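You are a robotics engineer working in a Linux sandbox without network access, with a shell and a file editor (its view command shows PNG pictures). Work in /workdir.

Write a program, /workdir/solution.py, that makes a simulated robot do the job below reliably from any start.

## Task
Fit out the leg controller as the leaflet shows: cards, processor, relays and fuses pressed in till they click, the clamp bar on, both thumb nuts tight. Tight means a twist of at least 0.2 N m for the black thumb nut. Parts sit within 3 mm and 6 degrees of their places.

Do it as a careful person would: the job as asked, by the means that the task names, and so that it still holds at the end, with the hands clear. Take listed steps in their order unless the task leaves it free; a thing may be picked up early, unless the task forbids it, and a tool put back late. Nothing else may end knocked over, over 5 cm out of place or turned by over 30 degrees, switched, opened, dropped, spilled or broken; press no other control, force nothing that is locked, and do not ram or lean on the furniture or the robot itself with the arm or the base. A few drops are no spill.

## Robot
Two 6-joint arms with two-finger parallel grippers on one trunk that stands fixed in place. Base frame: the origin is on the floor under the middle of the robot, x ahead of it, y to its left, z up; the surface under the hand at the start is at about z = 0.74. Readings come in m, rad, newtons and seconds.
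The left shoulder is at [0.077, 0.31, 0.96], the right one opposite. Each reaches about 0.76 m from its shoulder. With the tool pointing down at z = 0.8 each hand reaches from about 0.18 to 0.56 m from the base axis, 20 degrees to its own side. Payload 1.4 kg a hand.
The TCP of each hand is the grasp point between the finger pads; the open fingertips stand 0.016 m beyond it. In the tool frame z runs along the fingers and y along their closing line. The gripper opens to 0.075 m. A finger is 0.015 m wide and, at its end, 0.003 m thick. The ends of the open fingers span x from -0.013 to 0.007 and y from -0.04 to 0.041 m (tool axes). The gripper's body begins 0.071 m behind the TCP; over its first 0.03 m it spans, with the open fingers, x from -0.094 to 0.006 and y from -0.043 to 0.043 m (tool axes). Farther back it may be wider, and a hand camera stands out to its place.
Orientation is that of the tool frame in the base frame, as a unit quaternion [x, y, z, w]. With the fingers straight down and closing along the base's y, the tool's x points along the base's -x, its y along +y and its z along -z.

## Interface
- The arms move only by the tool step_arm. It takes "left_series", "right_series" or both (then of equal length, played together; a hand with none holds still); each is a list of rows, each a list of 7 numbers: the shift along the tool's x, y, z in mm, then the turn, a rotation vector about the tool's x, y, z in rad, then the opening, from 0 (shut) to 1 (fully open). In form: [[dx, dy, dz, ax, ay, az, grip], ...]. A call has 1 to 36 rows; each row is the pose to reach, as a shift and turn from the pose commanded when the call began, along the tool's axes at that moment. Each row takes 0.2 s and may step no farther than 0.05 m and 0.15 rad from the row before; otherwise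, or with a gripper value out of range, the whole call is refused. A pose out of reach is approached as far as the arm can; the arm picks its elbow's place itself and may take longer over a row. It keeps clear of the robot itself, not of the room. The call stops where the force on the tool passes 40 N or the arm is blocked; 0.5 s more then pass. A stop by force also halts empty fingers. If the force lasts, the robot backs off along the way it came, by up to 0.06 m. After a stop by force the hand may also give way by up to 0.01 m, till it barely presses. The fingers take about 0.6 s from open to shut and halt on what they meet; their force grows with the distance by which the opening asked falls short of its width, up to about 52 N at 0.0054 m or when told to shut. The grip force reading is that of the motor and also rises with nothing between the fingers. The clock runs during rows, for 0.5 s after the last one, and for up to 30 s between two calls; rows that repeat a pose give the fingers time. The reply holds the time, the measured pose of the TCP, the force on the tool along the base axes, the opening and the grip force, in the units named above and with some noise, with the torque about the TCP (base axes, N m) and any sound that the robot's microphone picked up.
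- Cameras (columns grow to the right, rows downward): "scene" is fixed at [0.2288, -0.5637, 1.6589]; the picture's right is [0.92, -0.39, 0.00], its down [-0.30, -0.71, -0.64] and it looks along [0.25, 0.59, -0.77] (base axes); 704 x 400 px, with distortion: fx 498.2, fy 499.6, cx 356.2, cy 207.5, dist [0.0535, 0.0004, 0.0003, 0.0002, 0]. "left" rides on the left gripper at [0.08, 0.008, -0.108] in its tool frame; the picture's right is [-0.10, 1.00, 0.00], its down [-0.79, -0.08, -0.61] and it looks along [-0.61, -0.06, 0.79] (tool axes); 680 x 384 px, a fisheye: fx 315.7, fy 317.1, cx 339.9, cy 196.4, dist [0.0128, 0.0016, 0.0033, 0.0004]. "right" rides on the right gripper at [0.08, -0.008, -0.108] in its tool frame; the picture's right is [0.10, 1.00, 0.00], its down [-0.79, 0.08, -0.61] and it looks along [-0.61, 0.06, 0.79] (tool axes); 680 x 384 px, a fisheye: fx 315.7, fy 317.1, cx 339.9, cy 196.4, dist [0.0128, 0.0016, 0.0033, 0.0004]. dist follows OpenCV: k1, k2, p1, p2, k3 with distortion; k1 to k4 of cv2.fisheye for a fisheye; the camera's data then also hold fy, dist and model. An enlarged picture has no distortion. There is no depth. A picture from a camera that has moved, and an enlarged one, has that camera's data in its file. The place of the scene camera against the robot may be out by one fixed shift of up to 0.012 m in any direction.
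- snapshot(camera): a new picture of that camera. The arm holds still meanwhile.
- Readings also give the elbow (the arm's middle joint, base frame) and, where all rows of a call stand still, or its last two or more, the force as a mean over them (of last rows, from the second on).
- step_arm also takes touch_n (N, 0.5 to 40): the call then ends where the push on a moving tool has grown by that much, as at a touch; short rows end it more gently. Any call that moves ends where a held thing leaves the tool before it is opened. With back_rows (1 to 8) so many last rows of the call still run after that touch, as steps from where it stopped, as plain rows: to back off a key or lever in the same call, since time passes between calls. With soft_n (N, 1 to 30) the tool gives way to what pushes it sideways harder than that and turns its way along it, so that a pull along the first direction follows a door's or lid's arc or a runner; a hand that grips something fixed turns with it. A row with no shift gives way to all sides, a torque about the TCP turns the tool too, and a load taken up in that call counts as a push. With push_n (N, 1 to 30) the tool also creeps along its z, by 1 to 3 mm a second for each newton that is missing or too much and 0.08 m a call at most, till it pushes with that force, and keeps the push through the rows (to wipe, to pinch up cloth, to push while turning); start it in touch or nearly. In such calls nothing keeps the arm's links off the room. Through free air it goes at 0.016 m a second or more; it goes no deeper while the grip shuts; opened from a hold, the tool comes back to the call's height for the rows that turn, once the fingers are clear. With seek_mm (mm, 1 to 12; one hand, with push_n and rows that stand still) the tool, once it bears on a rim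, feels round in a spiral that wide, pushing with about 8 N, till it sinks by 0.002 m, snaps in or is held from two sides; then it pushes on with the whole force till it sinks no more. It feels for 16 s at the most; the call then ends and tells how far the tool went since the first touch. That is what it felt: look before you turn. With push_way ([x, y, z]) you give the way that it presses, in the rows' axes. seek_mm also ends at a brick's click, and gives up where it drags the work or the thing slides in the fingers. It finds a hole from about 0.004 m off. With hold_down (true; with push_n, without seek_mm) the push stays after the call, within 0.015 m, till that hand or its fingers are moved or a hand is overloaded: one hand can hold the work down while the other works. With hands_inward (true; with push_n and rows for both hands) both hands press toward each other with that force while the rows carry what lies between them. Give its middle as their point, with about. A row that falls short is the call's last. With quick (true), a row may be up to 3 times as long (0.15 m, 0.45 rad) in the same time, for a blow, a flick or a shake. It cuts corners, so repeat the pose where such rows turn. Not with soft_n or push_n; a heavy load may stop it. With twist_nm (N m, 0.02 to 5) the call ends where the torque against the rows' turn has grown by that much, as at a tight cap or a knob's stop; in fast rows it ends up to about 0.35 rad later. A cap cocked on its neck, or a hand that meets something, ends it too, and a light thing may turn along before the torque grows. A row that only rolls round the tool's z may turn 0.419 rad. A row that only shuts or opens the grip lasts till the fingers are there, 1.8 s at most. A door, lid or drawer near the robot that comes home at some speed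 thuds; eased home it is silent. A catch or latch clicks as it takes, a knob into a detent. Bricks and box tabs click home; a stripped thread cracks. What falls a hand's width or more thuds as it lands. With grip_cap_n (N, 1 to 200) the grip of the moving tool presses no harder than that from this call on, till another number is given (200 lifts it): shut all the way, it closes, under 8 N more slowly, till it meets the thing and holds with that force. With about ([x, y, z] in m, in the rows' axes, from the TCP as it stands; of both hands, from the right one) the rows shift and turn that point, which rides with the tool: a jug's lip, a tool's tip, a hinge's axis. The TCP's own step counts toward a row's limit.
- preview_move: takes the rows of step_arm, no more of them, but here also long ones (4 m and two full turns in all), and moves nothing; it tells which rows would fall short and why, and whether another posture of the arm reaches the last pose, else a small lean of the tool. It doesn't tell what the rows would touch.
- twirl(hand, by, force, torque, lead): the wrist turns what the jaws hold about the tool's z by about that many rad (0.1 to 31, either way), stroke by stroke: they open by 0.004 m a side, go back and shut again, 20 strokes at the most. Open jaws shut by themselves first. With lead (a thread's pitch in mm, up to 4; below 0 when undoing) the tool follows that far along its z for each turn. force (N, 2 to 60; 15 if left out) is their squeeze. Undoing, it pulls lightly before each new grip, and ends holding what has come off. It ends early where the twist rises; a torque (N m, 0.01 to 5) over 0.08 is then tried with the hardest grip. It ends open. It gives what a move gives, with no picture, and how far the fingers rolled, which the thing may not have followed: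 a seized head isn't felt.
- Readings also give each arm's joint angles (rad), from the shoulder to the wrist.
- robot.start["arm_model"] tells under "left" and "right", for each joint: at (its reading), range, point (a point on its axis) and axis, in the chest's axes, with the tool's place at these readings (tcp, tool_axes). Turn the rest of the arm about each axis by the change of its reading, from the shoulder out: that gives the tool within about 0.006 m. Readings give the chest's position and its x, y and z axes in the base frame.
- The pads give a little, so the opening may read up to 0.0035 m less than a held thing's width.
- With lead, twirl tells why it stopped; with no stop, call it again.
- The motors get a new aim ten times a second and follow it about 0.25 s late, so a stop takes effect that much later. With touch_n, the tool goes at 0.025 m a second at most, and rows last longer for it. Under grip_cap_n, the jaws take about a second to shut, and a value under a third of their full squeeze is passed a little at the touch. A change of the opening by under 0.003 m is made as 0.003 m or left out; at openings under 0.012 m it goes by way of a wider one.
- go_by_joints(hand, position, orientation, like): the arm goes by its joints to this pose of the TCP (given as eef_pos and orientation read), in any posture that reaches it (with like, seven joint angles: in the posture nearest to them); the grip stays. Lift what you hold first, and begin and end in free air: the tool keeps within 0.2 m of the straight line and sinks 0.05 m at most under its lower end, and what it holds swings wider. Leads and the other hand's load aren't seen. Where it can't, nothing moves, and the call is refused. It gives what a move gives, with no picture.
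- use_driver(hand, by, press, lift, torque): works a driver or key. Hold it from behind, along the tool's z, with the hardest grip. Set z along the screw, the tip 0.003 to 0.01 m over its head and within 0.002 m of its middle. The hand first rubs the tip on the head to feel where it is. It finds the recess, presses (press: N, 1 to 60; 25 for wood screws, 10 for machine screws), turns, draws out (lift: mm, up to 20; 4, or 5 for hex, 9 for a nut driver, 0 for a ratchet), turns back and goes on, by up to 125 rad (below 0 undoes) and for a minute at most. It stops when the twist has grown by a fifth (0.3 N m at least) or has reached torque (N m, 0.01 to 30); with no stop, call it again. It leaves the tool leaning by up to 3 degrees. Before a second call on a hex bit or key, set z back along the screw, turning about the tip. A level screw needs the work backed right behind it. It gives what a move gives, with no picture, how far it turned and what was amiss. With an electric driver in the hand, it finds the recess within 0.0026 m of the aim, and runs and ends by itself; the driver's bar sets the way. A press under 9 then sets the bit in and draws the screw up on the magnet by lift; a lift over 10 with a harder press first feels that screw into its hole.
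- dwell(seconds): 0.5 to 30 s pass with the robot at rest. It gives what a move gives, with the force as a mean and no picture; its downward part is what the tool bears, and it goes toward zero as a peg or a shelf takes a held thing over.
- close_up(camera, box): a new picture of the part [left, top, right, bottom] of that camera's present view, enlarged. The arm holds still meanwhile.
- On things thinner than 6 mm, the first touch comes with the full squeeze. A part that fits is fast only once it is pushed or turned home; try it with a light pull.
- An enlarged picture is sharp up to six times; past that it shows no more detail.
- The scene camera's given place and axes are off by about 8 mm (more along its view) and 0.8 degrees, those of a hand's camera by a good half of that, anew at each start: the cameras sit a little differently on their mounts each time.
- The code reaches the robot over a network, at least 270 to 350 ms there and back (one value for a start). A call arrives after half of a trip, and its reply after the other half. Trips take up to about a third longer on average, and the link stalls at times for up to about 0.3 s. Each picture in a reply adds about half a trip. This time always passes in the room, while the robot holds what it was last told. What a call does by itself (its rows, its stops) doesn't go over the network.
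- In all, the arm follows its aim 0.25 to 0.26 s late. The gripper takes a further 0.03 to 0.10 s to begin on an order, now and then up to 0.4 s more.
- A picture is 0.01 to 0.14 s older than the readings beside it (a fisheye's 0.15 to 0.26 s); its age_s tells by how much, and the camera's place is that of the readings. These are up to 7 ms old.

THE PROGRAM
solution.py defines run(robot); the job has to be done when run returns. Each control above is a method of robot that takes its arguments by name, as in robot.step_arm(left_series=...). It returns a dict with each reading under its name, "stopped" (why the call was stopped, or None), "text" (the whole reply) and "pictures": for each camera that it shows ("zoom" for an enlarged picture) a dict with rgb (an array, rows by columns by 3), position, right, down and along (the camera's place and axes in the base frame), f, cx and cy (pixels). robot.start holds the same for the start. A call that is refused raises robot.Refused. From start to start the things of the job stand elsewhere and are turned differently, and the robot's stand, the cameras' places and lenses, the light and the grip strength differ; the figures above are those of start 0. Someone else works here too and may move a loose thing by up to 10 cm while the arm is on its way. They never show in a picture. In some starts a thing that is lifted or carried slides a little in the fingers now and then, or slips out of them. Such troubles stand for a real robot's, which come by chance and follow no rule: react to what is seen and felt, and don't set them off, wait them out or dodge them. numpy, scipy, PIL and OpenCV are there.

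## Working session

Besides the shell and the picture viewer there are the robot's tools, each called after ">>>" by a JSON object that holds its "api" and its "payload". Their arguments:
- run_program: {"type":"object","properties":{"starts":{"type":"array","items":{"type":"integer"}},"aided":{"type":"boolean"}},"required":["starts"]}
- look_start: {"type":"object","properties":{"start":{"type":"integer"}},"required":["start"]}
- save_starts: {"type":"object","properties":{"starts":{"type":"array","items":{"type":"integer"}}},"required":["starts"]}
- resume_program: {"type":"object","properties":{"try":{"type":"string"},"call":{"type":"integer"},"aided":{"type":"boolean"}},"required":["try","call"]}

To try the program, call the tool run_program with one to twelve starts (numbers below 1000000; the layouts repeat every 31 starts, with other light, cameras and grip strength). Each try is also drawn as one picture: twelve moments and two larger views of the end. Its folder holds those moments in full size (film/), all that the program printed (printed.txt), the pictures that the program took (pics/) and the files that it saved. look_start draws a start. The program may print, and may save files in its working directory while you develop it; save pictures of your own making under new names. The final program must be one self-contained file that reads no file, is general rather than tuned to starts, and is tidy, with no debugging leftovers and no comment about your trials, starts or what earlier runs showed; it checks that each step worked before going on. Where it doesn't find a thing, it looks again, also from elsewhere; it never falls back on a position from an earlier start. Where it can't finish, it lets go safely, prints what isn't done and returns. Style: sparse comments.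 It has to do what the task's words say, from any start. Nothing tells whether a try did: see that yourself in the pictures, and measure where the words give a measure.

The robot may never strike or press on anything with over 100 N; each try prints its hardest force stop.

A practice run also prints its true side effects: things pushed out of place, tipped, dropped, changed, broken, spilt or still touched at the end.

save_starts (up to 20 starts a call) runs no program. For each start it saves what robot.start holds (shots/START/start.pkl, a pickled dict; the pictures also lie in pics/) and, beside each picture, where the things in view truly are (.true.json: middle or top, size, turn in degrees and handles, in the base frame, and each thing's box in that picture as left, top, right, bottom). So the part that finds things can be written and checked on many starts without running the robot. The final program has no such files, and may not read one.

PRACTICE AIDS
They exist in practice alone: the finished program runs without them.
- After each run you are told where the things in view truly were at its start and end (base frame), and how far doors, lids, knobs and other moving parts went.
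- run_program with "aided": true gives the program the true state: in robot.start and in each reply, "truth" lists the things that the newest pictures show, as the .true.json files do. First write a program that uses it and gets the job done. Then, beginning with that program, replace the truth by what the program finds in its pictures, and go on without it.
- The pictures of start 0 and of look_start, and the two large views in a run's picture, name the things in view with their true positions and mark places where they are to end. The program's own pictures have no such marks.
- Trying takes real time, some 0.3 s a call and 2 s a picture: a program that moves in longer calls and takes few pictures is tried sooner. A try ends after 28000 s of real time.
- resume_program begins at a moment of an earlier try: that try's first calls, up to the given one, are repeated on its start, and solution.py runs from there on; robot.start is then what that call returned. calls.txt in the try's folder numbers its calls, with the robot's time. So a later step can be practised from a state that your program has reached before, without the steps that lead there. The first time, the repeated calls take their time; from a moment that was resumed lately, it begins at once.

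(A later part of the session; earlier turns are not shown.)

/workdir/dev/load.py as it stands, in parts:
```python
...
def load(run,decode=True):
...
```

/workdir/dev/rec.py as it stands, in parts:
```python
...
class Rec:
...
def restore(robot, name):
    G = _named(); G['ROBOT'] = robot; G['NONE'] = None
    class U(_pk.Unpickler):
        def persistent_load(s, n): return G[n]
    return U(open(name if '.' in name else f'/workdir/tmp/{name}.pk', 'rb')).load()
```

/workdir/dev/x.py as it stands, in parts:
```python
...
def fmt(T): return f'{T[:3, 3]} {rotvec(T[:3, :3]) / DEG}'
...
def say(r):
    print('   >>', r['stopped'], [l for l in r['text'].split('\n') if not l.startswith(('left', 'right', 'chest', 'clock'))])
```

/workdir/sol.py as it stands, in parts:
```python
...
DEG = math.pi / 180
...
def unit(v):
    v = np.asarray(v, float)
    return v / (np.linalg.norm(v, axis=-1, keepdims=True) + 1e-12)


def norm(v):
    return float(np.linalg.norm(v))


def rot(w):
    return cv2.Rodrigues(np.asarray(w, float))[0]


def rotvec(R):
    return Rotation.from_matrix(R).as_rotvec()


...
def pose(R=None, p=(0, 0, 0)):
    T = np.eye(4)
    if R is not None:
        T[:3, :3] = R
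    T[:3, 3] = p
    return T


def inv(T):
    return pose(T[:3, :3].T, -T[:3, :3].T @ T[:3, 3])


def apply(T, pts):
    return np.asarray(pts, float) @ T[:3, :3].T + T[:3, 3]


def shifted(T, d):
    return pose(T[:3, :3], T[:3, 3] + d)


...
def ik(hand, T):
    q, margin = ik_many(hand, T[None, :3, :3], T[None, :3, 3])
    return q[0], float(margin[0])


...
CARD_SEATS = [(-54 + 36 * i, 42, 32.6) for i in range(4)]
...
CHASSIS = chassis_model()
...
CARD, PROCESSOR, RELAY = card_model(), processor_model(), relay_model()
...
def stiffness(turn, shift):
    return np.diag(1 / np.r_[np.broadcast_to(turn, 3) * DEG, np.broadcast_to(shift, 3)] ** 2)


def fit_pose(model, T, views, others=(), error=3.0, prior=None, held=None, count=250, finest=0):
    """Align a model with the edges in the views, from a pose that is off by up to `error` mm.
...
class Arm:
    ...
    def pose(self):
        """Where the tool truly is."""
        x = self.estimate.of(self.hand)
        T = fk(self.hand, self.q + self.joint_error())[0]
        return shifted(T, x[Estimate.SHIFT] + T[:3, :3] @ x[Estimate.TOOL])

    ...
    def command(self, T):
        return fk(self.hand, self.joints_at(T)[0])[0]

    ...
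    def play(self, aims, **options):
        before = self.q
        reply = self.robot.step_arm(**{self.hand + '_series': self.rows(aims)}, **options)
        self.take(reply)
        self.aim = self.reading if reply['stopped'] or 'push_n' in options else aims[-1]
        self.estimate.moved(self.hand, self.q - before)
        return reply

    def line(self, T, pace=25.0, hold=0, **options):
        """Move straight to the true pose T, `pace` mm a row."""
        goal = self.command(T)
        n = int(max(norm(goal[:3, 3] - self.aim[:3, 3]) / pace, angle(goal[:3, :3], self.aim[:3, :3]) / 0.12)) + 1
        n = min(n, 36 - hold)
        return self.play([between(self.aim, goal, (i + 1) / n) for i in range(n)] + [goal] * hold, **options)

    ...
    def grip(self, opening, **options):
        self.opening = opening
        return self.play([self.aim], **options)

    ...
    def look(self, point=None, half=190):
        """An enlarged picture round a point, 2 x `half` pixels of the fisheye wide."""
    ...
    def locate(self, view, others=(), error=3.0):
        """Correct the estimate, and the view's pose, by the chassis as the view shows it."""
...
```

```bash
cd /workdir; cat src/40_arm.py dev/rec.py dev/x.py dev/m7.py build.py
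```

```text
# ---------------------------------------------------------------- the arms

HANDS = ('left', 'right')
SIDE = {'left': 1, 'right': -1}
DOWN = np.diag([-1.0, 1.0, -1.0])
FULL_GAP = 75.0
BASE_PLAY = 0.15 * DEG


def camera_pose(picture):
    u, _, v = np.linalg.svd(np.column_stack([picture['right'], picture['down'], picture['along']]))
    return pose(u @ v, np.array(picture['position']) * 1000)


def tool_pose(reply, hand):
    return pose(Rotation.from_quat(reply[hand + '_orientation']).as_matrix(),
                np.array(reply[hand + '_eef_pos']) * 1000)


class Estimate:
    """A Kalman filter over both arms' errors and the chassis's place.

    Per arm: joint offsets, a shift of the whole arm, a shift of the tool, and the joints' passing play.
    """
    OFFSET, SHIFT, TOOL, PLAY = slice(0, 6), slice(6, 9), slice(9, 12), slice(12, 18)
    PLAY_SD = np.array([0.1, 0.15, 0.25, 0.25, 0.15, 0.12]) * DEG

    def __init__(self):
        arm = np.r_[np.array([1, 1.2, 1.2, 3, 2, 4]) * DEG, 10, 10, 5, 1, 0.5, 1, self.PLAY_SD]
        self.x = np.zeros(39)
        self.P = np.diag(np.r_[arm, arm, 1 * DEG, 5, 5] ** 2)
        self.chassis_start = None

    @staticmethod
    def first(hand):
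        return 18 * HANDS.index(hand)

    def of(self, hand):
        return self.x[self.first(hand):][:18]

    @property
    def chassis(self):
        T = self.chassis_start
        return pose(rot(EZ * self.x[36]) @ T[:3, :3], T[:3, 3] + [self.x[37], self.x[38], 0])

    def moved(self, hand, change):
        """The joints' play is partly new after a move."""
        i = self.first(hand) + np.arange(12, 18)
        keep = np.exp(-(np.abs(change) + 0.002) / 0.03)
        self.x[i] *= keep
        self.P[i] *= keep[:, None]
        self.P[:, i] *= keep
        self.P[i, i] += self.PLAY_SD ** 2 * (1 - keep ** 2)

    def loosen_chassis(self, shift, turn):
        self.P[36:, 36:] += np.diag([turn * DEG, shift, shift]) ** 2

    def arm_jacobian(self, hand, q, at):
        T, points, axes = fk(hand, q)
        J = np.zeros((6, 39))
        part = J[:, self.first(hand):][:, :18]
        part[:, self.OFFSET] = part[:, self.PLAY] = np.vstack([axes.T, np.cross(axes, at - points).T])
        part[3:, self.SHIFT], part[3:, self.TOOL] = np.eye(3), T[:3, :3]
        return J

    def chassis_jacobian(self, at):
        J = np.zeros((6, 39))
        J[2, 36], J[3:, 36] = 1, np.cross(EZ, at - self.chassis[:3, 3])
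        J[3, 37] = J[4, 38] = 1
        return J

    def update(self, J, error, noise, limit=np.inf):
        S = J @ self.P @ J.T + noise
        surprise = float(error @ np.linalg.solve(S, error))
        if surprise < limit:
            K = self.P @ J.T @ np.linalg.inv(S)
            self.x += K @ error
            self.P -= K @ S @ K.T
            self.P = (self.P + self.P.T) / 2
        return surprise


class Arm:
    def __init__(self, robot, hand, estimate):
        self.robot, self.hand, self.estimate = robot, hand, estimate
        self.reading = self.aim = tool_pose(robot.start, hand)
        self.q = ik(hand, self.reading)[0]
        self.slack = 0.0
        self.mount = self.given_mount = inv(self.reading) @ camera_pose(robot.start['pictures'][hand])
        self.take(robot.start)
        self.opening = min(self.gap, FULL_GAP)
        self.load = []
        self.gain = (1, 1, 1)

    def take(self, reply):
        self.reply = reply
        self.gap = reply[self.hand + '_finger_gap'] * 1000
        self.force = np.array(reply.get(self.hand + '_mean force', reply[self.hand + '_contact_force']))
        self.note(tool_pose(reply, self.hand))

    def note(self, reading):
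        q = ik(self.hand, reading)[0]
        self.slack = float(np.clip(self.slack - (q[0] - self.q[0]), -BASE_PLAY, BASE_PLAY))
        self.reading, self.q = reading, q

    def joint_error(self):
        x = self.estimate.of(self.hand)
        return x[Estimate.OFFSET] + x[Estimate.PLAY] + [self.slack, 0, 0, 0, 0, 0]

    @property
    def pose(self):
        """Where the tool truly is."""
        x = self.estimate.of(self.hand)
        T = fk(self.hand, self.q + self.joint_error())[0]
        return shifted(T, x[Estimate.SHIFT] + T[:3, :3] @ x[Estimate.TOOL])

    def joints(self, R, p):
        """The joint readings that put the tool truly at these poses, and their margins."""
        x = self.estimate.of(self.hand)
        q, margin = ik_many(self.hand, R, p - x[Estimate.SHIFT] - R @ x[Estimate.TOOL])
        q = q - self.joint_error()
        return q, np.minimum(margin, np.minimum(q - Q_LOW, Q_HIGH - q).min(1))

    def joints_at(self, T):
        q, margin = self.joints(T[None, :3, :3], T[None, :3, 3])
        return q[0], float(margin[0])

    def command(self, T):
        return fk(self.hand, self.joints_at(T)[0])[0]

    def rows(self, aims):
        back = inv(self.aim)
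        grip = float(np.clip(self.opening / FULL_GAP, 0, 1))
        return [[*map(float, np.r_[(back @ T)[:3, 3], rotvec((back @ T)[:3, :3])]), grip] for T in aims]

    def play(self, aims, **options):
        before = self.q
        reply = self.robot.step_arm(**{self.hand + '_series': self.rows(aims)}, **options)
        self.take(reply)
        self.aim = self.reading if reply['stopped'] or 'push_n' in options else aims[-1]
        self.estimate.moved(self.hand, self.q - before)
        return reply

    def line(self, T, pace=25.0, hold=0, **options):
        """Move straight to the true pose T, `pace` mm a row."""
        goal = self.command(T)
        n = int(max(norm(goal[:3, 3] - self.aim[:3, 3]) / pace, angle(goal[:3, :3], self.aim[:3, :3]) / 0.12)) + 1
        n = min(n, 36 - hold)
        return self.play([between(self.aim, goal, (i + 1) / n) for i in range(n)] + [goal] * hold, **options)

    def sweep(self, goals):
        """Move joint by joint through the given joint readings."""
        q, aims = ik(self.hand, self.aim)[0], [self.aim]
        for goal in goals:
            for s in np.linspace(0, 1, int(np.abs(goal - q).max() / 0.012) + 2)[1:]:
                T = fk(self.hand, q + (goal - q) * s)[0]
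                if norm(T[:3, 3] - aims[-1][:3, 3]) > 32 or angle(T[:3, :3], aims[-1][:3, :3]) > 0.11:
                    aims.append(T)
            q = goal
        aims = aims[1:] + [fk(self.hand, q)[0]]
        for i in range(0, len(aims), 36):
            if self.play(aims[i:i + 36])['stopped']:
                return False
        return True

    def grip(self, opening, **options):
        self.opening = opening
        return self.play([self.aim], **options)

    def screens(self):
        back = inv(self.mount)
        return [(gripper_model(round(self.gap * 2) / 2), back)]

    def look(self, point=None, half=190):
        """An enlarged picture round a point, 2 x `half` pixels of the fisheye wide."""
        uv = np.array([340.0, 194.0])
        if point is not None:
            v = apply(inv(self.pose @ self.mount), point)
            uv += 316 * math.atan2(math.hypot(v[0], v[1]), v[2]) * unit(v[:2])
        u, v = np.clip(uv, half, [680 - half, 384 - half])
        picture = self.robot.close_up(camera=self.hand, box=[int(c) for c in (u - half, v - half, u + half, v + half)])
        picture = picture['pictures']['zoom']
        self.given = camera_pose(picture)
        self.note(self.given @ inv(self.given_mount))
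        view = View(picture, self.pose @ self.mount, self.gain, self.screens())
        view.arm = self
        return view

    def calibrate(self):
        """Find where the camera truly sits by looking at the open fingers."""
        self.play([self.aim] * 6)
        reading = self.reading
        view = self.look()
        self.given_mount = inv(reading) @ self.given
        self.note(reading)
        view.T, view.screens = self.mount, []
        fit = fit_pose(gripper_model(round(self.gap, 1)), np.eye(4), [view], error=14, held=stiffness(0.5, 6), count=500)
        if fit.quality > 0.4:
            self.mount = inv(fit.T) @ self.mount
        return fit.quality

    def locate(self, view, others=(), error=3.0):
        """Correct the estimate, and the view's pose, by the chassis as the view shows it."""
        estimate = self.estimate
        known = estimate.chassis
        centre = apply(known, CHASSIS.centre)
        J = estimate.chassis_jacobian(centre) - estimate.arm_jacobian(self.hand, self.q + self.joint_error(), centre)
        held = np.linalg.inv(J @ estimate.P @ J.T * 4)
        fit = fit_pose(CHASSIS, known, [view], others, error, held=held, count=500)
        if fit.quality < 0.4 or fit.seen < 60:
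            return fit
        noise = np.linalg.inv(fit.info + held * 1e-3) + np.linalg.inv(stiffness(0.03, 0.05))
        off = np.r_[rotvec(fit.T[:3, :3] @ known[:3, :3].T), fit.centre - centre]
        # The fit was drawn toward the known pose; take that pull out again.
        off += noise @ held @ off
        estimate.update(J, off, noise)
        view.T = self.pose @ self.mount
        return fit
import pickle as _pk, time as _time, os as _os
np.set_printoptions(precision=2, suppress=True, linewidth=170)
class Rec:
    def __init__(s, robot, pics=True):
        s.robot = robot; s.start = robot.start; s.Refused = robot.Refused
        s.f = open('log.pk', 'wb'); s.n = 0; s.pics = pics
        s.put('start', {}, robot.start)
    def put(s, name, k, r):
        r = dict(r)
        P = {}
        for c, p in (r.get('pictures') or {}).items():
            p = dict(p)
            rgb = p.pop('rgb')
            if s.pics: p['png'] = cv2.imencode('.jpg', rgb[..., ::-1], [cv2.IMWRITE_JPEG_QUALITY, 98, cv2.IMWRITE_JPEG_SAMPLING_FACTOR, cv2.IMWRITE_JPEG_SAMPLING_FACTOR_444])[1]
            P[c] = p
        r['pictures'] = P
        _pk.dump((s.n, name, k, r), s.f); s.f.flush()
    def note(s, k, **r):
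        _pk.dump((s.n, 'note', k, r), s.f); s.f.flush()
    def __getattr__(s, name):
        fn = getattr(s.robot, name)
        def call(**k):
            r = fn(**k); s.n += 1
            s.put(name, k, r)
            return r
        return call
def rpose(r, h):
    return pose(Rotation.from_quat(r[h + '_orientation']).as_matrix(), np.array(r[h + '_eef_pos']) * 1000)
def _named():
    out = {}
    for k, v in list(globals().items()):
        if isinstance(v, dict) and k.isupper():
            out.update({f'{k}:{j}': w for j, w in v.items() if type(w).__name__ in ('Model', 'Kind')})
        elif type(v).__name__ in ('Model', 'Kind') or (isinstance(v, type) and v.__module__ == Rec.__module__): out[k] = v
    return out
def save(robot, name, **k):
    ids = {id(v): n for n, v in _named().items()}; ids[id(robot)] = 'ROBOT'
    class P(_pk.Pickler):
        def persistent_id(s, o):
            if type(o).__name__ == 'View': return 'NONE'
            if isinstance(o, dict) and 'pictures' in o and o['pictures']: return 'NONE'
            return ids.get(id(o))
    with open(name if '.' in name else f'/workdir/tmp/{name}.pk', 'wb') as f: P(f).dump(k)
def restore(robot, name):
    G = _named(); G['ROBOT'] = robot; G['NONE'] = None
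    class U(_pk.Unpickler):
        def persistent_load(s, n): return G[n]
    return U(open(name if '.' in name else f'/workdir/tmp/{name}.pk', 'rb')).load()
def truth_pose(t, model):
    R = rot(EZ * t['yaw'] * DEG)
    return pose(R, np.array(t['centre']) * 1000 - R @ model.centre)
def fmt(T): return f'{T[:3, 3]} {rotvec(T[:3, :3]) / DEG}'
def setup(robot, hands):
    est = Estimate()
    t = [t for t in robot.start['truth'] if 'chassis' in t['name']][0]
    est.chassis_start = pose(rot(EZ * t['yaw'] * DEG), [t['centre'][0] * 1000, t['centre'][1] * 1000, 740])
    arms = {h: Arm(robot, h, est) for h in HANDS}
    for h in hands:
        a = arms[h]; print('cal', a.calibrate(), fmt(inv(a.given_mount) @ a.mount))
        for k, (p, lean, yaw) in enumerate([((480, SIDE[h] * 110, 930), 15, -20), ((520, SIDE[h] * 60, 880), 25, 0)]):
            a.sweep([a.joints_at(pose(rot(EZ * yaw * DEG * SIDE[h]) @ rot(EY * -lean * DEG) @ DOWN, p))[0]]); a.play([a.aim] * 4)
            v = a.look()
            if k == 0:
                f = max([fit_pose(CHASSIS, shifted(est.chassis, [x, y, 0]), [v], error=14, count=400, finest=1) for x in (-14, 0, 14) for y in (-14, 0, 14)], key=lambda f: f.quality)
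                known = est.chassis; c = apply(known, CHASSIS.centre)
                J = est.chassis_jacobian(c) - est.arm_jacobian(h, a.q, c)
                est.update(J, np.r_[rotvec(f.T[:3, :3] @ known[:3, :3].T), f.centre - c], np.linalg.inv(stiffness(.3, 1)))
                v.T = a.pose @ a.mount
            f = a.locate(v, error=8); print('loc', f.quality, f.seen, fmt(inv(est.chassis) @ f.T), est.of(h)[:6] / DEG, est.of(h)[6:9])
    return est, arms
def pick(a, model, T, G, opening):
    for back, err in ((70, 12), (30, 4), (12, 2)):
        a.opening = opening
        goal = T @ G @ pose(None, [0, 0, -back - 16])
        if back == 70: a.sweep([a.joints_at(shifted(a.pose, [0, 0, 50]))[0], a.joints_at(goal)[0]])
        a.line(goal, hold=4)
        v = a.look(apply(T, model.centre), 80)
        f = best_fit(model, around(T, v, err * .6), [v], error=err * .6); print('part', round(f.quality, 2), fmt(inv(T) @ f.T)); T = f.T
    a.line(T @ G, pace=8, hold=3)
    v = a.look(apply(T, model.centre), 80); f = fit_pose(model, T, [v], error=3); print('at grasp', f.quality, fmt(inv(f.T @ G) @ a.pose))
    r = a.grip(0); print('gap', a.gap, r[a.hand + '_grasp_force'], r['text'][:80])
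    a.line(shifted(a.pose, [0, 0, 60]), pace=10); print('gap', a.gap, a.force)
    T = a.pose @ inv(G); v = a.look(apply(T, model.centre), 80); f = best_fit(model, around(T, v, 2.5), [v], error=3); print('in hand', f.quality, fmt(inv(f.T @ G) @ a.pose))
    return inv(a.pose) @ f.T
def measure(a, model, H, seat, say=''):
    est = a.estimate
    v = a.look(apply(est.chassis @ seat, [0, 0, 10]), 110)
    c = a.locate(v, [(model, a.pose @ H)])
    f = fit_pose(model, a.pose @ H, [v], [(CHASSIS, est.chassis)], error=2, held=stiffness(1, .7))
    H = inv(a.pose) @ f.T
    D = inv(est.chassis @ seat) @ f.T
    print(say, 'q', round(c.quality, 2), round(f.quality, 2), 'off', fmt(D), 'Fz %.1f' % a.force[2], 'lead', ((a.aim[:3, 3] - a.reading[:3, 3]) @ est.chassis[:3, :3]).round(1))
    return H, D
def say(r):
    print('   >>', r['stopped'], [l for l in r['text'].split('\n') if not l.startswith(('left', 'right', 'chest', 'clock'))])
def run(robot):
    robot = Rec(robot); K = restore(robot, 'c1'); est = K['est']; a = K['arms']['left']; H = K['H']
    seat = pose(None, CARD_SEATS[0]); rng = np.random.default_rng(1); np.set_printoptions(precision=1)
    def tool(x, y, z, rx=0, rz=0): return est.chassis @ seat @ pose(rot(np.array([rx, 0, rz]) * DEG), [x, y, z]) @ inv(H)
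    def meas():
        nonlocal H
        v = a.look(apply(est.chassis @ seat, [0, 0, 10]), 110)
        c = a.locate(v, [(CARD, a.pose @ H)])
        f = fit_pose(CARD, a.pose @ H, [v], [(CHASSIS, est.chassis)], error=1.5, held=stiffness(.3, .3))
        H = inv(a.pose) @ f.T
        D = inv(est.chassis @ seat) @ f.T
        return np.r_[D[:3, 3], rotvec(D[:3, :3]) / DEG]
    for trial in range(24):
        mode = trial % 3
        x, y = rng.uniform(-2.5, 2.5, 2)
        a.line(tool(x, y, 14), pace=2); a.line(tool(x, y, 1), pace=1, hold=1)
        d = meas(); s = f'mode {mode} land {d}'
        for k in range(3):
            if d[2] < 6.8: break
            u = -unit(d[:2]); L = norm(d[:2])
            if mode == 0: rows = [tool(*(d[:2] + u * (L + 9) * t), 1) for t in np.linspace(.2, 1, 16)]
            elif mode == 1: rows = [tool(*(d[:2] + u * (L + 3) * t), 1, 0, 2 * (0, 1, 0, -1)[i % 4]) for i, t in enumerate(np.linspace(.2, 1, 17))]
            else: rows = [tool(9 * math.sin(i * math.pi / 4), d[1] * (1 - 2.5 * i / 32), 1) for i in range(33)]
            a.play([a.command(T) for T in rows] + [a.command(rows[-1])])
            d = meas(); s += f' > {d[:3]}'
        print(s, 'OK' if d[2] < 6.8 else 'fail')
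        a.line(tool(d[0], d[1], 18), pace=3)
import sys,glob
def build(main=None,out='solution.py',only=None):
    s=''
    for f in sorted(glob.glob('/workdir/src/*.py')):
        s+=open(f).read().rstrip('\n')+'\n\n\n'
    s=s.rstrip('\n')+'\n'
    open('/workdir/sol.py','w').write(s)
    if main:
        s+='\n\n'+open('/workdir/dev/rec.py').read()+'\n\n'+open('/workdir/dev/x.py').read()+'\n\n'+open(main).read()
    if out: open('/workdir/'+out,'w').write(s)
if __name__=='__main__':
    a=sys.argv[1] if len(sys.argv)>1 else 'lib'
    if a=='lib': build(None,None)
    elif a=='final': build()
    else: build(a)
```

View /workdir/start0/pics/000_scene.png

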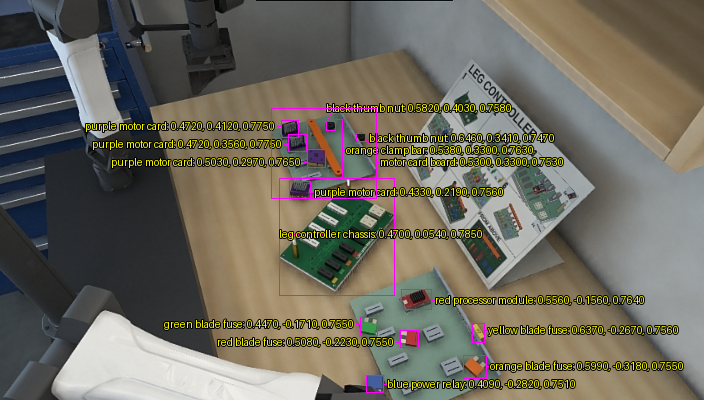

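```bash
cd /workdir; cat dev/m5.py dev/simple.py dev/load.py dev/vis.py dev/show.py mont.py; cat shots/18/pics/000_scene.true.json | head -c 5000
```

```text
def run(robot):
    robot = Rec(robot); est, arms = setup(robot, ['left']); a = arms['left']
    cards = [truth_pose(t, CARD) for t in robot.start['truth'] if 'card' in t['name'] and 'board' not in t['name'] and t['tilt'] == 0]
    T = cards[1]; lean = 15
    G = pose(rot(EX * lean * DEG) @ frame(-EZ, -EX), [3.5, 0, 30])
    H = pick(a, CARD, T, G, 32)
    seat = pose(None, CARD_SEATS[0])
    def tool(x, y, z, rx=0): return est.chassis @ seat @ pose(rot(EX * rx * DEG), [x, y, z]) @ inv(H)
    a.sweep([a.joints_at(shifted(a.pose, [0, 0, 50]))[0], a.joints_at(tool(0, 0, 90))[0]])
    for z in (40, 16):
        a.line(tool(0, 0, z), pace=6, hold=2); H, D = measure(a, CARD, H, seat, f'z{z}')
    save(robot, 'c1', est=est, arms=arms, H=H); print('CHECKPOINT', robot.n)
    for y, rx in ((0, 0), (1.2, 0), (3, 7)):
        print('--- y', y, 'rx', rx)
        for z in (16, 12, 8, 0):
            a.line(tool(2.5, y, z + rx * .3, rx), pace=1, hold=1); H, D = measure(a, CARD, H, seat, f'z{z}')
        for x in np.arange(1.5, -8, -1):
            r = a.line(tool(x, y, rx * .3, rx), pace=.3, hold=1); H, D = measure(a, CARD, H, seat, f'x{x}')
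            if D[2, 3] < 6 or D[0, 3] < -2: say(r); break
        a.line(tool(0, 0, 18), pace=3)
DOWN = np.diag([-1., 1, -1])
class Simple:
    def __init__(s, robot):
        s.robot = robot; s.r = robot.start
        s.cmd = {h: rpose(s.r, h) for h in ARM_BASE}
        s.grip = {h: min(1., s.r[h + '_finger_gap'] / .075) for h in ARM_BASE}
        s.cam = {}
        for h in ARM_BASE:
            s.cam[h] = pose(np.array([[.098 * (1 if h == 'right' else -1), -.787, -.609], [.995, .078 * (1 if h == 'right' else -1), .06 * (1 if h == 'right' else -1)], [0, -.612, .791]]), [80, -8 * (1 if h == 'right' else -1), -108])
    def path(s, h, Ts, **k):
        C = s.cmd[h]
        rows = [list((inv(C) @ T)[:3, 3]) + list(rotvec(C[:3, :3].T @ T[:3, :3])) + [s.grip[h]] for T in Ts]
        s.r = s.robot.step_arm(**{h + '_series': rows}, **k)
        s.cmd[h] = Ts[-1]
        if s.r['stopped']: print('stopped', s.r['stopped'])
        return s.r
    def go(s, h, T, grip=None, step=30, **k):
        if grip is not None: s.grip[h] = grip
        C = s.cmd[h]
        n = int(max(norm(T[:3, 3] - C[:3, 3]) / step, angle(T[:3, :3], C[:3, :3]) / .12)) + 1
        return s.path(h, [between(C, T, (i + 1) / n) for i in range(n)], **k)
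    def joint(s, h, T):
        q0, q1 = ik(h, s.cmd[h])[0], ik(h, T)[0]
        Ts = [fk(h, q0 + (q1 - q0) * t)[0] for t in np.linspace(0, 1, 200)]
        out = [s.cmd[h]]
        for t in Ts:
            if norm(t[:3, 3] - out[-1][:3, 3]) > 30 or angle(t[:3, :3], out[-1][:3, :3]) > .11: out.append(t)
        out = out[1:] + [T]
        for i in range(0, len(out), 36): s.path(h, out[i:i + 36])
    def zoom(s, h, target, half=60):
        C = rpose(s.r, h) @ s.cam[h]
        v = apply(inv(C), target); th = math.atan2(math.hypot(v[0], v[1]), v[2])
        uv = np.array([340, 196.4]) + 316 * th * unit(v[:2])
        uv = np.clip(uv, half, [680 - half, 384 - half])
        return s.robot.close_up(camera=h, box=[int(uv[0] - half), int(uv[1] - half), int(uv[0] + half), int(uv[1] + half)])
    def viewpose(s, h, target, d, az, el, off=20):
        """camera at direction az, el from target"""
        back = np.array([math.cos(az) * math.cos(el), math.sin(az) * math.cos(el), math.sin(el)])
        best = None
        ray = s.cam[h][:3, :3] @ np.array([0, -math.sin(off * DEG), math.cos(off * DEG)])
        A = frame(ray, EY)
        for a in np.arange(0, 360, 10) * DEG:
            R = frame(-back, np.array([.3, .9, .1])) @ rot(EZ * a) @ A.T
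            T = pose(R, target + back * d - R @ s.cam[h][:3, 3])
            q, m = ik(h, T)
            pts = apply(T, [[0, 40, 16], [0, -40, 16], [-94, 50, -71], [-94, -50, -71], [100, 20, -108], [100, -20, -108], [-90, 0, -240]])
            if m > .06 and pts[:, 2].min() > 845 and pts[:, 0].max() < 640:
                sc = min(m, .3) - .3 * abs(q[5])
                if best is None or sc > best[0]: best = sc, T
import pickle,cv2,numpy as np,sys
sys.path.insert(0,'/workdir')
from mont import mont
np.set_printoptions(precision=2, suppress=True, linewidth=170)
def load(run,decode=True):
    out=[];f=open(f'/workdir/runs/{run}/log.pk','rb')
    while True:
        try: n,name,k,r=pickle.load(f)
        except Exception: break
        if decode:
          for p in r.get('pictures',{}).values():
            if 'png' in p: p['rgb']=cv2.imdecode(p['png'],1)[...,::-1].copy()
        out.append((n,name,k,r))
    return out
def rgb(p):
    if 'rgb' not in p: p['rgb']=cv2.imdecode(p['png'],1)[...,::-1].copy()
    return p['rgb']
def lab(im,t):
    im=np.ascontiguousarray(im[...,::-1]).copy(); cv2.putText(im,str(t),(5,18),0,0.6,(0,255,255),2); return im
def partviews(run):
    out=[];nm=None
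    for n,name,k,r in load(run,False):
        if name=='note': nm=k
        elif name=='close_up' and nm: out.append((nm,n,r['pictures']['zoom'],r.get('truth')))
    return out
from dev.load import *
from sol import *
import sol
def campose(p): return pose(np.column_stack([p['right'],p['down'],p['along']]),np.array(p['position'])*1000)
def ortho(T):
    u,s,v=np.linalg.svd(T[:3,:3]); return pose(u@v,T[:3,3])
def mkview(p,**k):
    rgb(p); return View(p,ortho(campose(p)),**k)
def rpose(r, h):
    return pose(Rotation.from_quat(r[h + '_orientation']).as_matrix(), np.array(r[h + '_eef_pos']) * 1000)
def draw(view,things,others=(),text='',scale=1,crop=None):
    im=np.clip(view.levels[0],0,255).astype(np.uint8)[...,::-1].copy()
    if scale!=1: im=cv2.resize(im,None,fx=scale,fy=scale,interpolation=cv2.INTER_CUBIC)
    for i,(m,T) in enumerate(things):
        o=Outline(view,m,T,list(others)+[t for j,t in enumerate(things) if j!=i],2500)
        if len(o.pts)<1: continue
        o.search(T,0,3); r,s,uv,_=o.match(T,1.2)
        for p,q in zip((uv+.5)*scale-.5,s):
            cv2.circle(im,(int(round(p[0]*16)),int(round(p[1]*16))),10,(0,255,255) if q>.3 else (255,0,255),-1,cv2.LINE_AA,4)
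    if crop is not None:
        x0,y0,x1,y1=[int(c*scale) for c in crop]; im=im[max(y0,0):y1,max(x0,0):x1].copy()
    cv2.putText(im,str(text),(5,18),0,0.6,(0,0,0),4);cv2.putText(im,str(text),(5,18),0,0.6,(0,255,255),1)
    return im
def calibrate(build,P,items,free=None,iters=6,error0=4,prior=None,verbose=True,count=1200,reg=3):
    """items: list of [view,T,others,(args)]; adjusts P and each T"""
    names=[k for k in P if free is None or k in free]; P0=dict(P)
    args=[tuple(i[3]) if len(i)>3 else () for i in items]
    for it in range(iters):
        M={}
        for a in set(args):
            m=build(P,*a); dV=[];dS=[]
            for k in names:
                Q=dict(P);Q[k]+=.01; m2=build(Q,*a); dV.append((m2.verts-m.verts)/.01); dS.append((m2.soft-m.soft)/.01)
            M[a]=m,np.array(dV),np.array(dS)
        n=len(names); N=n+6*len(items)
        reach=max(3,int(error0*0.7**it))
        os=[]
        for it_,a in zip(items,args):
            o=Outline(it_[0],M[a][0],it_[1],it_[2],count); os.append(o)
            if len(o.pts): o.search(it_[1],0,reach)
        x=np.zeros(N)
        for sg in (.6*reach,.4*reach,.25*reach,max(.7,.15*reach)):
            H=np.zeros((N,N));g=np.zeros(N);tot=[]
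            for i,(it_,o) in enumerate(zip(items,os)):
                v,T=it_[:2]; m,dV,dS=M[args[i]]
                if not len(o.pts): continue
                uv,z=o.place(T); push=o.gradient(uv,z); e=m.edges[o.edge]
                dP=dV[:,e[:,0]]*o.t[None,:,None]+dV[:,e[:,1]]*(1-o.t[None,:,None])
                J=np.c_[(dP*(push@T[:3,:3])[None]).sum(2).T+dS[:,m.owner[o.edge]].T*(v.f/z)[:,None],np.cross(apply(T,o.pts)-apply(T,m.centre),push),push]
                idx=np.r_[np.arange(n),n+6*i+np.arange(6)]
                r=o.found-(uv*o.normal).sum(1)[:,None]; rr=r-(J@x[idx])[:,None]
                s=o.score*np.exp(-.5*(rr/sg)**2); b=s.argmax(1); a=np.arange(len(b)); w=s[a,b]*np.maximum(o.weight,.35)
                H[np.ix_(idx,idx)]+=J.T@(J*w[:,None]); g[idx]+=J.T@(w*r[a,b]); tot.append((w.mean(),np.sqrt((w*rr[a,b]**2).sum()/(w.sum()+1e-9))))
            H[np.arange(n),np.arange(n)]+=reg; g[:n]+=reg*np.array([P0[k]-P[k] for k in names])*.1
            H[np.arange(n,N),np.arange(n,N)]+=np.tile([300,300,300,.1,.1,.1],len(items))
            if prior: prior(H,g,n,names)
            x=np.linalg.solve(H,g)
        for k,d in zip(names,x): P[k]+=d
        for i,it_ in enumerate(items):
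            d=x[n+6*i:n+6*i+6]; it_[1]=shifted(turned(it_[1],d[:3],apply(it_[1],M[args[i]][0].centre)),d[3:])
        if verbose and (it%3==0 or it==iters-1): print(it,np.mean(tot,0),np.abs(x[:n]).max())
    sd=np.sqrt(np.diag(np.linalg.inv(H)))[:n]
    if verbose: print(', '.join(f'{k}={P[k]:.2f}'+('?' if s>.15 else '') for k,s in zip(names,sd)))
    return P
from dev.load import *
run=sys.argv[1]; ns=[int(a) for a in sys.argv[4:]]; cols=int(sys.argv[2]); sz=int(sys.argv[3])
import glob
run=glob.glob(f'/workdir/runs/{run}*')[0].split('/')[-1]
L=[(n,list(r['pictures'].values())[0]) for n,name,k,r in load(run,False) if name in('close_up','snapshot')]
if not ns: print([n for n,_ in L]); sys.exit()
ims=[]
for n in ns:
    m,p=min(L,key=lambda a:abs(a[0]-n-.1)); im=rgb(p)
    ims.append(lab(cv2.resize(im,(sz,sz*im.shape[0]//im.shape[1]),interpolation=cv2.INTER_AREA),m))
mont(ims,'/workdir/tmp/a.png',cols)
import sys,cv2,numpy as np
def mont(files,out,cols=2,scale=1.0,label=True):
    ims=[]
    for f in files:
        im=cv2.imread(f) if isinstance(f,str) else f
        if scale!=1: im=cv2.resize(im,None,fx=scale,fy=scale,interpolation=cv2.INTER_CUBIC if scale>1 else cv2.INTER_AREA)
        if label and isinstance(f,str): cv2.putText(im,f.split('/')[-1],(5,15),0,0.5,(0,255,255),1)
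        ims.append(im)
    h=max(i.shape[0] for i in ims);w=max(i.shape[1] for i in ims)
    rows=(len(ims)+cols-1)//cols
    o=np.zeros((rows*h,cols*w,3),np.uint8)
    for k,im in enumerate(ims): o[k//cols*h:k//cols*h+im.shape[0],k%cols*w:k%cols*w+im.shape[1]]=im
    cv2.imwrite(out,o)
if __name__=='__main__':
    mont(sys.argv[4:],sys.argv[1],int(sys.argv[2]),float(sys.argv[3]))
{"time_s": 0.0, "things": [{"name": "leg controller chassis", "centre": [0.52, 0.05, 0.785], "size": [0.24, 0.15, 0.09], "yaw": -90.0, "tilt": 0, "foot_top_z": [0.74, 0.83], "box": [293, 175, 395, 264]}, {"name": "orange clamp bar", "centre": [0.538, 0.33, 0.763], "size": [0.22, 0.02, 0.008], "yaw": -90.0, "tilt": 0, "foot_top_z": [0.759, 0.767], "box": [244, 146, 302, 186]}, {"name": "purple motor card", "centre": [0.472, 0.411, 0.775], "size": [0.013, 0.044, 0.046], "yaw": -90.0, "tilt": 0, "foot_top_z": [0.752, 0.798], "box": [227, 153, 243, 171]}, {"name": "purple motor card", "centre": [0.472, 0.355, 0.775], "size": [0.013, 0.044, 0.046], "yaw": -90.0, "tilt": 0, "foot_top_z": [0.752, 0.798], "box": [242, 162, 257, 181]}, {"name": "purple motor card", "centre": [0.472, 0.299, 0.775], "size": [0.013, 0.044, 0.046], "yaw": -90.0, "tilt": 0, "foot_top_z": [0.752, 0.798], "box": [257, 171, 271, 191]}, {"name": "purple motor card", "centre": [0.49, 0.206, 0.754], "size": [0.013, 0.044, 0.046], "yaw": -81.0, "tilt": 90, "foot_top_z": [0.748, 0.761], "box": [284, 192, 304, 208]}, {"name": "yellow blade fuse", "centre": [0.526, -0.346, 0.755], "size": [0.009, 0.029, 0.032], "yaw": -5.0, "tilt": 88, "foot_top_z": [0.75, 0.76], "box": [463, 292, 479, 307]}, {"name": "green blade fuse", "centre": [0.44, -0.111, 0.755], "size": [0.009, 0.029, 0.032], "yaw": 158.0, "tilt": 88, "foot_top_z": [0.75, 0.76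], "box": [366, 264, 382, 279]}, {"name": "orange blade fuse", "centre": [0.606, -0.226, 0.755], "size": [0.009, 0.029, 0.032], "yaw": 12.0, "tilt": 88, "foot_top_z": [0.75, 0.76], "box": [440, 245, 454, 259]}, {"name": "red blade fuse", "centre": [0.435, -0.178, 0.755], "size": [0.009, 0.029, 0.032], "yaw": 118.0, "tilt": 88, "foot_top_z": [0.75, 0.76], "box": [387, 282, 401, 295]}, {"name": "blue power relay", "centre": [0.589, -0.345, 0.762], "size": [0.022, 0.028, 0.035], "yaw": -83.0, "tilt": 90, "foot_top_z": [0.751, 0.773], "box": [475, 271, 493, 290]}, {"name": "blue power relay", "centre": [0.564, -0.277, 0.762], "size": [0.022, 0.028, 0.035], "yaw": 1.0, "tilt": 90, "foot_top_z": [0.751, 0.773], "box": [448, 264, 463, 281]}, {"name": "red processor module", "centre": [0.491, -0.088, 0.753], "size": [0.028, 0.054, 0.023], "yaw": 80.0, "tilt": 113, "foot_top_z": [0.735, 0.77], "box": [370, 244, 387, 264]}, {"name": "black thumb nut", "centre": [0.42, 0.449, 0.749], "size": [0.026, 0.026, 0.015], "yaw": 160.0, "tilt": 24, "foot_top_z": [0.736, 0.763], "box": [210, 169, 219, 178]}, {"name": "black thumb nut", "centre": [0.592, 0.247, 0.758], "size": [0.026, 0.026, 0.015], "yaw": -105.0, "tilt": 0, "foot_top_z": [0.751, 0.766], "box": [302, 164, 311, 173]}, {"name": "motor card board", "centre": [0.53, 0.33, 0.753], "size": [0.25, 0.2, 0.027], "yaw": -90.0, "tilt": 0, "foot_top_z": [0.74, 0.767], "box": [217, 128, 326, 215]}]}
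```

```bash
cd /workdir; python3 - <<'E'
import json,glob
for s in range(31):
    T={}
    for f in glob.glob(f'shots/{s}/pics/*.true.json'):
        for t in json.load(open(f))['things']:
            T[(t['name'],tuple(t['centre']))]=t
    o=[]
    for key,ab in (('chassis','CH'),('motor card board','cb'),('relay board','fb'),('bar','bar'),('purple','C'),('processor','P'),('power relay','R'),('blade','F'),('nut','N')):
        l=[t for t in T.values() if key in t['name']]
        o.append(ab+':'+' '.join('%d,%d,%d/%d'%(*[round(c*1000) for c in t['centre'][:2]],round(t['centre'][2]*1000)-740,t['yaw'] if ab in('CH','cb','fb') else t['tilt']) for t in l))
    print(s,' '.join(o))
E
```

```text
0 CH:470,54,45/34 cb:530,330,13/-90 fb: bar:538,330,23/0 C:472,412,35/0 472,356,35/0 503,297,25/70 433,219,16/95 P:556,-156,24/0 R:409,-282,11/90 430,-372,11/90 F:637,-267,16/14 447,-171,15/88 599,-318,15/88 508,-223,15/88 N:646,341,7/0 582,403,18/0
1 CH:497,-70,45/3 cb: fb:530,-326,13/-87 bar:548,226,23/0 C:484,310,35/0 482,254,35/0 481,198,35/0 457,110,16/95 P:537,-205,22/0 R:609,-494,14/90 413,-437,11/90 F:562,-362,15/88 484,-219,15/88 475,-445,15/88 458,-273,15/88 N:505,361,12/58 621,248,18/0
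2 CH:510,-63,45/-15 cb: fb:530,-330,13/-90 bar:542,230,23/0 C:476,311,35/0 476,255,35/0 476,199,35/0 490,107,16/95 P:502,-270,23/2 R:576,-363,22/90 499,-495,14/90 F:541,-466,9/106 445,-207,15/88 403,-428,4/88 485,-328,15/88 N:592,260,18/0 605,187,18/0
3 CH:528,135,45/-172 cb:522,385,13/-85 fb: bar:530,385,23/0 C:457,460,35/0 462,405,35/0 467,351,36/7 447,324,22/62 P:555,-108,24/0 R:469,-235,22/90 583,-209,22/90 F:490,-317,10/90 523,-160,15/88 592,-256,15/88 550,-65,15/90 N:576,483,18/0 431,515,13/90
4 CH:566,139,45/-89 cb:531,425,13/-91 fb: bar:539,425,23/0 C:474,507,35/0 474,451,35/0 465,295,12/114 416,353,12/91 P:514,-93,24/0 R:599,-237,22/90 470,-184,22/90 F:412,-252,9/105 531,-20,15/88 591,-96,15/88 449,-2,15/87 N:475,573,13/90 598,461,18/0
5 CH:509,132,45/-91 cb:527,428,13/-90 fb: bar:535,428,23/0 C:470,510,35/0 469,454,35/0 469,398,35/0 457,298,14/111 P:555,-58,24/0 R:536,-171,22/90 436,-233,22/90 F:520,-273,10/88 438,-72,15/88 562,-103,15/88 468,-102,28/0 N:585,409,18/0 595,353,18/0
6 CH:473,51,45/76 cb:530,330,13/-90 fb: bar:538,330,23/0 C:472,412,35/0 472,356,35/0 472,300,35/0 419,280,13/95 P:554,-158,24/0 R:584,-210,22/90 573,-275,22/90 F:434,-294,15/88 478,-115,15/90 643,-51,16/180 539,-223,27/0 N:645,265,7/0 588,275,18/0
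7 CH:506,54,45/171 cb:509,328,13/-88 fb: bar:517,329,23/0 C:449,408,35/0 450,352,35/0 452,296,35/0 437,270,20/90 P:556,-115,22/0 R:503,-345,22/90 600,-320,22/90 F:536,-269,15/88 489,-108,15/88 605,-262,15/88 553,-194,15/88 N:574,320,18/0 585,410,18/0
8 CH:511,59,45/160 cb:514,329,13/-83 fb: bar:523,330,23/0 C:447,403,35/0 454,347,35/0 501,274,24/77 467,236,35/0 P:555,-158,24/0 R:516,-255,22/90 597,-94,18/107 F:462,-382,4/88 510,-137,15/88 635,-369,4/88 559,-92,10/88 N:413,464,13/90 567,318,18/0
9 CH:520,50,45/-90 cb:546,328,13/-89 fb: bar:554,328,23/0 C:487,409,35/0 488,353,35/0 489,297,35/0 490,241,35/0 P:533,-202,25/6 R:507,-312,22/90 561,-369,15/103 F:451,-292,15/88 483,-93,10/88 480,-379,4/88 462,-232,15/88 N:601,418,18/0 595,320,18/0
10 CH:513,55,45/85 cb: fb:534,-229,13/-85 bar:533,338,23/0 C:459,412,35/0 465,356,35/0 470,301,35/0 476,245,35/0 P:547,-115,22/0 R:568,-338,22/90 571,-191,22/90 F:504,-300,15/88 514,-193,15/88 429,-330,10/87 455,-177,15/88 N:632,446,7/0 423,245,10/42
11 CH:504,55,45/159 cb:519,328,13/-86 fb: bar:527,329,23/0 C:455,405,35/0 459,349,35/0 463,293,35/0 447,214,18/90 P:538,-119,23/2 R:600,-309,22/90 490,-355,22/90 F:451,-357,15/88 463,-180,15/88 N:481,458,12/66 591,222,18/0
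12 CH:534,89,45/81 cb:526,382,13/-90 fb: bar:534,382,23/0 C:468,463,35/0 468,407,35/0 398,395,9/105 485,297,26/90 P:555,-108,24/0 R:534,-217,22/90 594,-208,22/90 F:583,-148,15/88 433,-85,15/88 507,-295,15/88 470,-125,15/88 N:595,267,18/0 593,520,13/90
13 CH:512,44,45/-99 cb:527,331,13/-91 fb: bar:535,331,23/0 C:470,414,35/0 469,358,35/0 468,302,35/0 439,224,18/90 P:555,-158,24/0 R:417,-134,15/103 539,-270,22/90 F:412,-168,4/88 555,-201,15/88 596,-215,15/88 500,-236,15/88 N:644,383,7/0 583,257,18/0
14 CH:518,67,45/-1 cb:537,344,13/-79 fb: bar:545,345,23/0 C:465,413,35/0 476,358,35/0 460,321,23/85 503,214,16/95 P:522,-97,20/23 R:573,-206,22/90 401,-209,14/90 F:518,-280,15/88 480,-65,4/88 745,-345,4/88 484,-179,15/88 N:450,448,18/0 630,226,11/57
15 CH:494,-58,45/-152 cb:535,229,13/-91 fb: bar:543,228,23/0 C:480,311,35/0 478,255,35/0 477,199,35/0 442,94,12/93 P:555,-258,24/0 R:555,-501,17/180 467,-444,22/90 F:648,-302,4/88 466,-280,15/88 604,-437,15/88 525,-318,15/88 N:458,349,18/0 597,134,18/0
16 CH:519,157,45/-87 cb:515,433,13/-88 fb: bar:523,433,23/0 C:455,512,35/0 457,456,35/0 458,400,35/0 460,345,35/0 P:554,-16,23/2 R:386,-115,14/90 602,-157,22/90 F:460,-182,15/88 505,-57,15/88 508,-225,15/88 500,-112,15/88 N:572,464,18/0 573,394,18/0
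17 CH:476,55,45/-92 cb:530,330,13/-90 fb: bar:538,330,23/0 C:472,411,35/0 472,355,35/0 472,299,35/0 472,243,35/0 P:533,-84,13/113 R:400,-296,11/90 494,-344,22/90 F:581,-208,15/88 476,-115,15/88 417,-229,10/89 512,-205,15/88 N:645,258,7/0 472,463,12/58
18 CH:520,50,45/-90 cb:530,330,13/-90 fb: bar:538,330,23/0 C:472,411,35/0 472,355,35/0 472,299,35/0 490,206,14/90 P:491,-88,13/113 R:589,-345,22/90 564,-277,22/90 F:526,-346,15/88 440,-111,15/88 606,-226,15/88 435,-178,15/88 N:420,449,9/24 592,247,18/0
19 CH:474,-55,45/-85 cb:530,230,13/-84 fb: bar:538,231,23/0 C:464,305,35/0 470,249,35/0 476,193,35/0 418,139,11/95 P:527,-305,25/5 R:527,-490,14/90 481,-481,11/90 F:410,-318,16/180 468,-246,28/0 555,-443,15/88 530,-227,15/88 N:601,121,18/0 600,209,18/0
20 CH:507,-76,45/170 cb: fb:522,-322,13/-88 bar:551,228,23/0 C:472,297,35/0 482,242,35/0 503,211,34/4 500,132,35/0 P:544,-249,24/0 R:437,-452,22/90 609,-472,11/90 F:563,-204,15/88 513,-322,15/88 394,-236,4/88 445,-266,15/88 N:602,277,18/0 626,119,18/0
21 CH:496,38,45/32 cb:543,324,13/-97 fb: bar:551,323,23/0 C:496,412,35/0 489,357,35/0 481,301,35/0 448,199,13/92 P:555,-159,24/0 R:586,-210,22/90 542,-295,29/3 F:419,-318,8/104 506,-132,15/88 589,-314,15/88 469,-204,28/0 N:614,422,18/0 594,239,18/0
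22 CH:520,50,45/-90 cb:530,330,13/-90 fb: bar:538,330,23/0 C:472,412,35/0 472,356,35/0 472,300,35/0 459,211,16/95 P:557,-142,24/0 R:537,-252,22/90 568,-377,14/90 F:500,-341,15/88 495,-117,15/88 424,-120,9/107 472,-189,28/0 N:580,324,18/0 586,224,18/0
23 CH:515,-60,45/-97 cb:530,230,13/-90 fb: bar:538,230,23/0 C:472,311,35/0 472,255,35/0 483,182,21/80 458,94,13/95 P:511,-234,22/0 R:471,-390,22/90 558,-476,11/90 F:590,-315,15/88 477,-327,15/88 422,-472,4/88 430,-316,15/88 N:648,308,7/0 592,263,18/0
24 CH:491,29,45/166 cb:537,330,13/-87 fb: bar:545,330,23/0 C:476,408,35/0 478,352,35/0 481,297,35/0 484,241,35/0 P:555,-158,24/0 R:582,-261,22/90 590,-318,22/90 F:403,-341,4/88 501,-169,15/88 568,-385,4/88 468,-202,28/0 N:595,286,18/0 620,238,18/0
25 CH:497,1,45/-9 cb:530,280,13/-90 fb: bar:538,280,23/0 C:472,361,35/0 472,305,35/0 472,249,35/0 472,193,35/0 P:511,-198,23/4 R:545,-398,22/90 497,-327,22/90 F:609,-250,15/88 434,-265,15/88 605,-386,15/88 434,-142,11/103 N:451,147,12/57 475,394,18/0
26 CH:520,61,45/-93 cb: fb:530,-230,13/-90 bar:538,330,23/0 C:472,412,35/0 472,356,35/0 472,300,35/0 461,208,18/93 P:555,-158,24/0 R:437,-330,22/90 574,-379,11/90 F:410,-218,16/180 468,-146,28/0 572,-194,15/88 483,-78,4/88 N:594,218,18/0 609,469,13/90
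27 CH:474,111,45/159 cb:532,387,13/-80 fb: bar:540,389,23/0 C:460,457,35/0 470,403,35/1 489,381,22/73 490,292,35/0 P:486,-26,13/113 R:591,-194,22/90 511,-303,22/90 F:461,-289,15/88 547,-39,9/105 413,-174,16/180 497,-127,15/88 N:431,505,11/55 621,284,18/0
28 CH:520,50,45/-90 cb:530,330,13/-90 fb: bar:538,330,23/0 C:472,412,35/0 472,356,35/0 472,300,35/0 483,197,12/114 P:517,-95,16/30 R:587,-368,15/104 581,-281,22/90 F:397,-321,4/88 455,-98,9/108 488,-286,15/88 492,-223,15/88 N:580,435,18/0 586,211,18/0
29 CH:521,49,45/79 cb:580,330,13/-90 fb: bar:588,330,23/0 C:522,412,35/0 522,356,35/0 463,316,10/76 463,270,12/95 P:605,-158,24/0 R:616,-117,22/90 620,-358,22/90 F:544,-361,12/121 545,-229,15/88 591,-269,15/88 479,-129,15/88 N:502,452,18/0 628,229,18/0
30 CH:514,-35,45/-93 cb:530,230,13/-90 fb: bar:538,230,23/0 C:472,312,35/0 472,256,35/0 472,200,35/1 491,176,22/73 P:555,-258,24/0 R:533,-474,11/90 477,-454,22/90 F:587,-319,15/88 446,-175,4/88 572,-189,10/85 449,-267,15/88 N:582,300,18/0 647,103,7/0
```

```bash
cd /workdir; export OMP_NUM_THREADS=1 OPENBLAS_NUM_THREADS=1; cat dev/fric.py | head -50; cat > dev/m8.py <<'E'
def run(robot):
    robot = Rec(robot); K = restore(robot, 'c1'); est = K['est']; a = K['arms']['left']; H = K['H']
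    seat = pose(None, CARD_SEATS[0]); np.set_printoptions(precision=1)
    def tool(x, y, z, rx=0, rz=0): return est.chassis @ seat @ pose(rot(np.array([rx, 0, rz]) * DEG), [x, y, z]) @ inv(H)
    def meas():
        nonlocal H
        v = a.look(apply(est.chassis @ seat, [0, 0, 10]), 110)
        c = a.locate(v, [(CARD, a.pose @ H)])
        f = fit_pose(CARD, a.pose @ H, [v], [(CHASSIS, est.chassis)], error=2.5, held=stiffness(1, .7))
        H = inv(a.pose) @ f.T
        D = inv(est.chassis @ seat) @ f.T
        return np.r_[D[:3, 3], rotvec(D[:3, :3]) / DEG]
    a.line(tool(0, 0, 14), pace=2); a.line(tool(0, 0, 1), pace=1, hold=1)
    d = meas(); print('land', d)
    for k in range(3):
        if d[2] < 6.8: break
        u = -unit(d[:2]); L = norm(d[:2])
        rows = [tool(*(d[:2] + u * (L + 9) * t), 1) for t in np.linspace(.2, 1, 16)]
        a.play([a.command(T) for T in rows] + [a.command(rows[-1])])
        d = meas(); print('drag', d)
    for z in (-5, -15, -25, -35, -45, -55, -65, -75):
        r = a.line(tool(0, 0, z), pace=2, hold=3); say(r)
        d = meas(); print(z, d, 'F', a.force, r['left_wrist_torque'], 'dq', (ik('left', a.aim)[0] - a.q) / DEG)
        if 'click' in r['text'] or r['stopped']: break
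    a.line(tool(0, 0, 0), pace=5, hold=2); print(meas(), a.force)
    a.grip(20); a.line(shifted(a.pose, [0, 0, 30]), pace=5, hold=2)
    v = a.look(apply(est.chassis @ seat, [0, 0, 10]), 110); c = a.locate(v, [(CARD, est.chassis @ seat)])
    f = fit_pose(CARD, est.chassis @ seat, [v], [(CHASSIS, est.chassis)], error=4); print(fmt(inv(est.chassis @ seat) @ f.T), fmt(est.chassis))
E
python3 build.py dev/m8.py
```

```text
from dev.vis import *
from dev.fkerr import camcal
run=sys.argv[1];L=load(run,False);cam=camcal(run,L);h='left'
CH=pose(rot(EZ*-90*DEG),[520,50,740]);q0=None;F=None
np.set_printoptions(precision=1)
for n,name,k,r in L:
    if name in('step_arm','dwell'):
        last=r
    if name=='note':
        qc=ik(h,r['T'])[0];qr=ik(h,rpose(last,h))[0]
        if q0 is None: q0=qc;print(last['text'],last['left_orientation'],last['left_joint angles'])
        print('\n',n,'c',(qc-q0)*1000,'r',(qr-q0)*1000,end=' ')
    if name=='close_up' and q0 is not None:
        v=mkview(r['pictures']['zoom']);v.T=rpose(last,h)@cam[h];v.screens=[(gripper_model(75.),inv(cam[h]))]
        if F is None:
            F=max([fit_pose(CHASSIS,shifted(CH,[a,b,0]),[v],error=12,count=500,finest=1) for a in(-12,0,12) for b in(-12,0,12)],key=lambda f:f.quality).T
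        f=fit_pose(CHASSIS,F,[v],error=3,count=800);F=f.T
        T=CH@inv(f.T)@v.T@inv(cam[h]);dq=ik(h,T)[0]-qr
        if 'dq0' not in dir(): dq0=dq
        print('t-r',(dq-dq0)*1000,end='')
```

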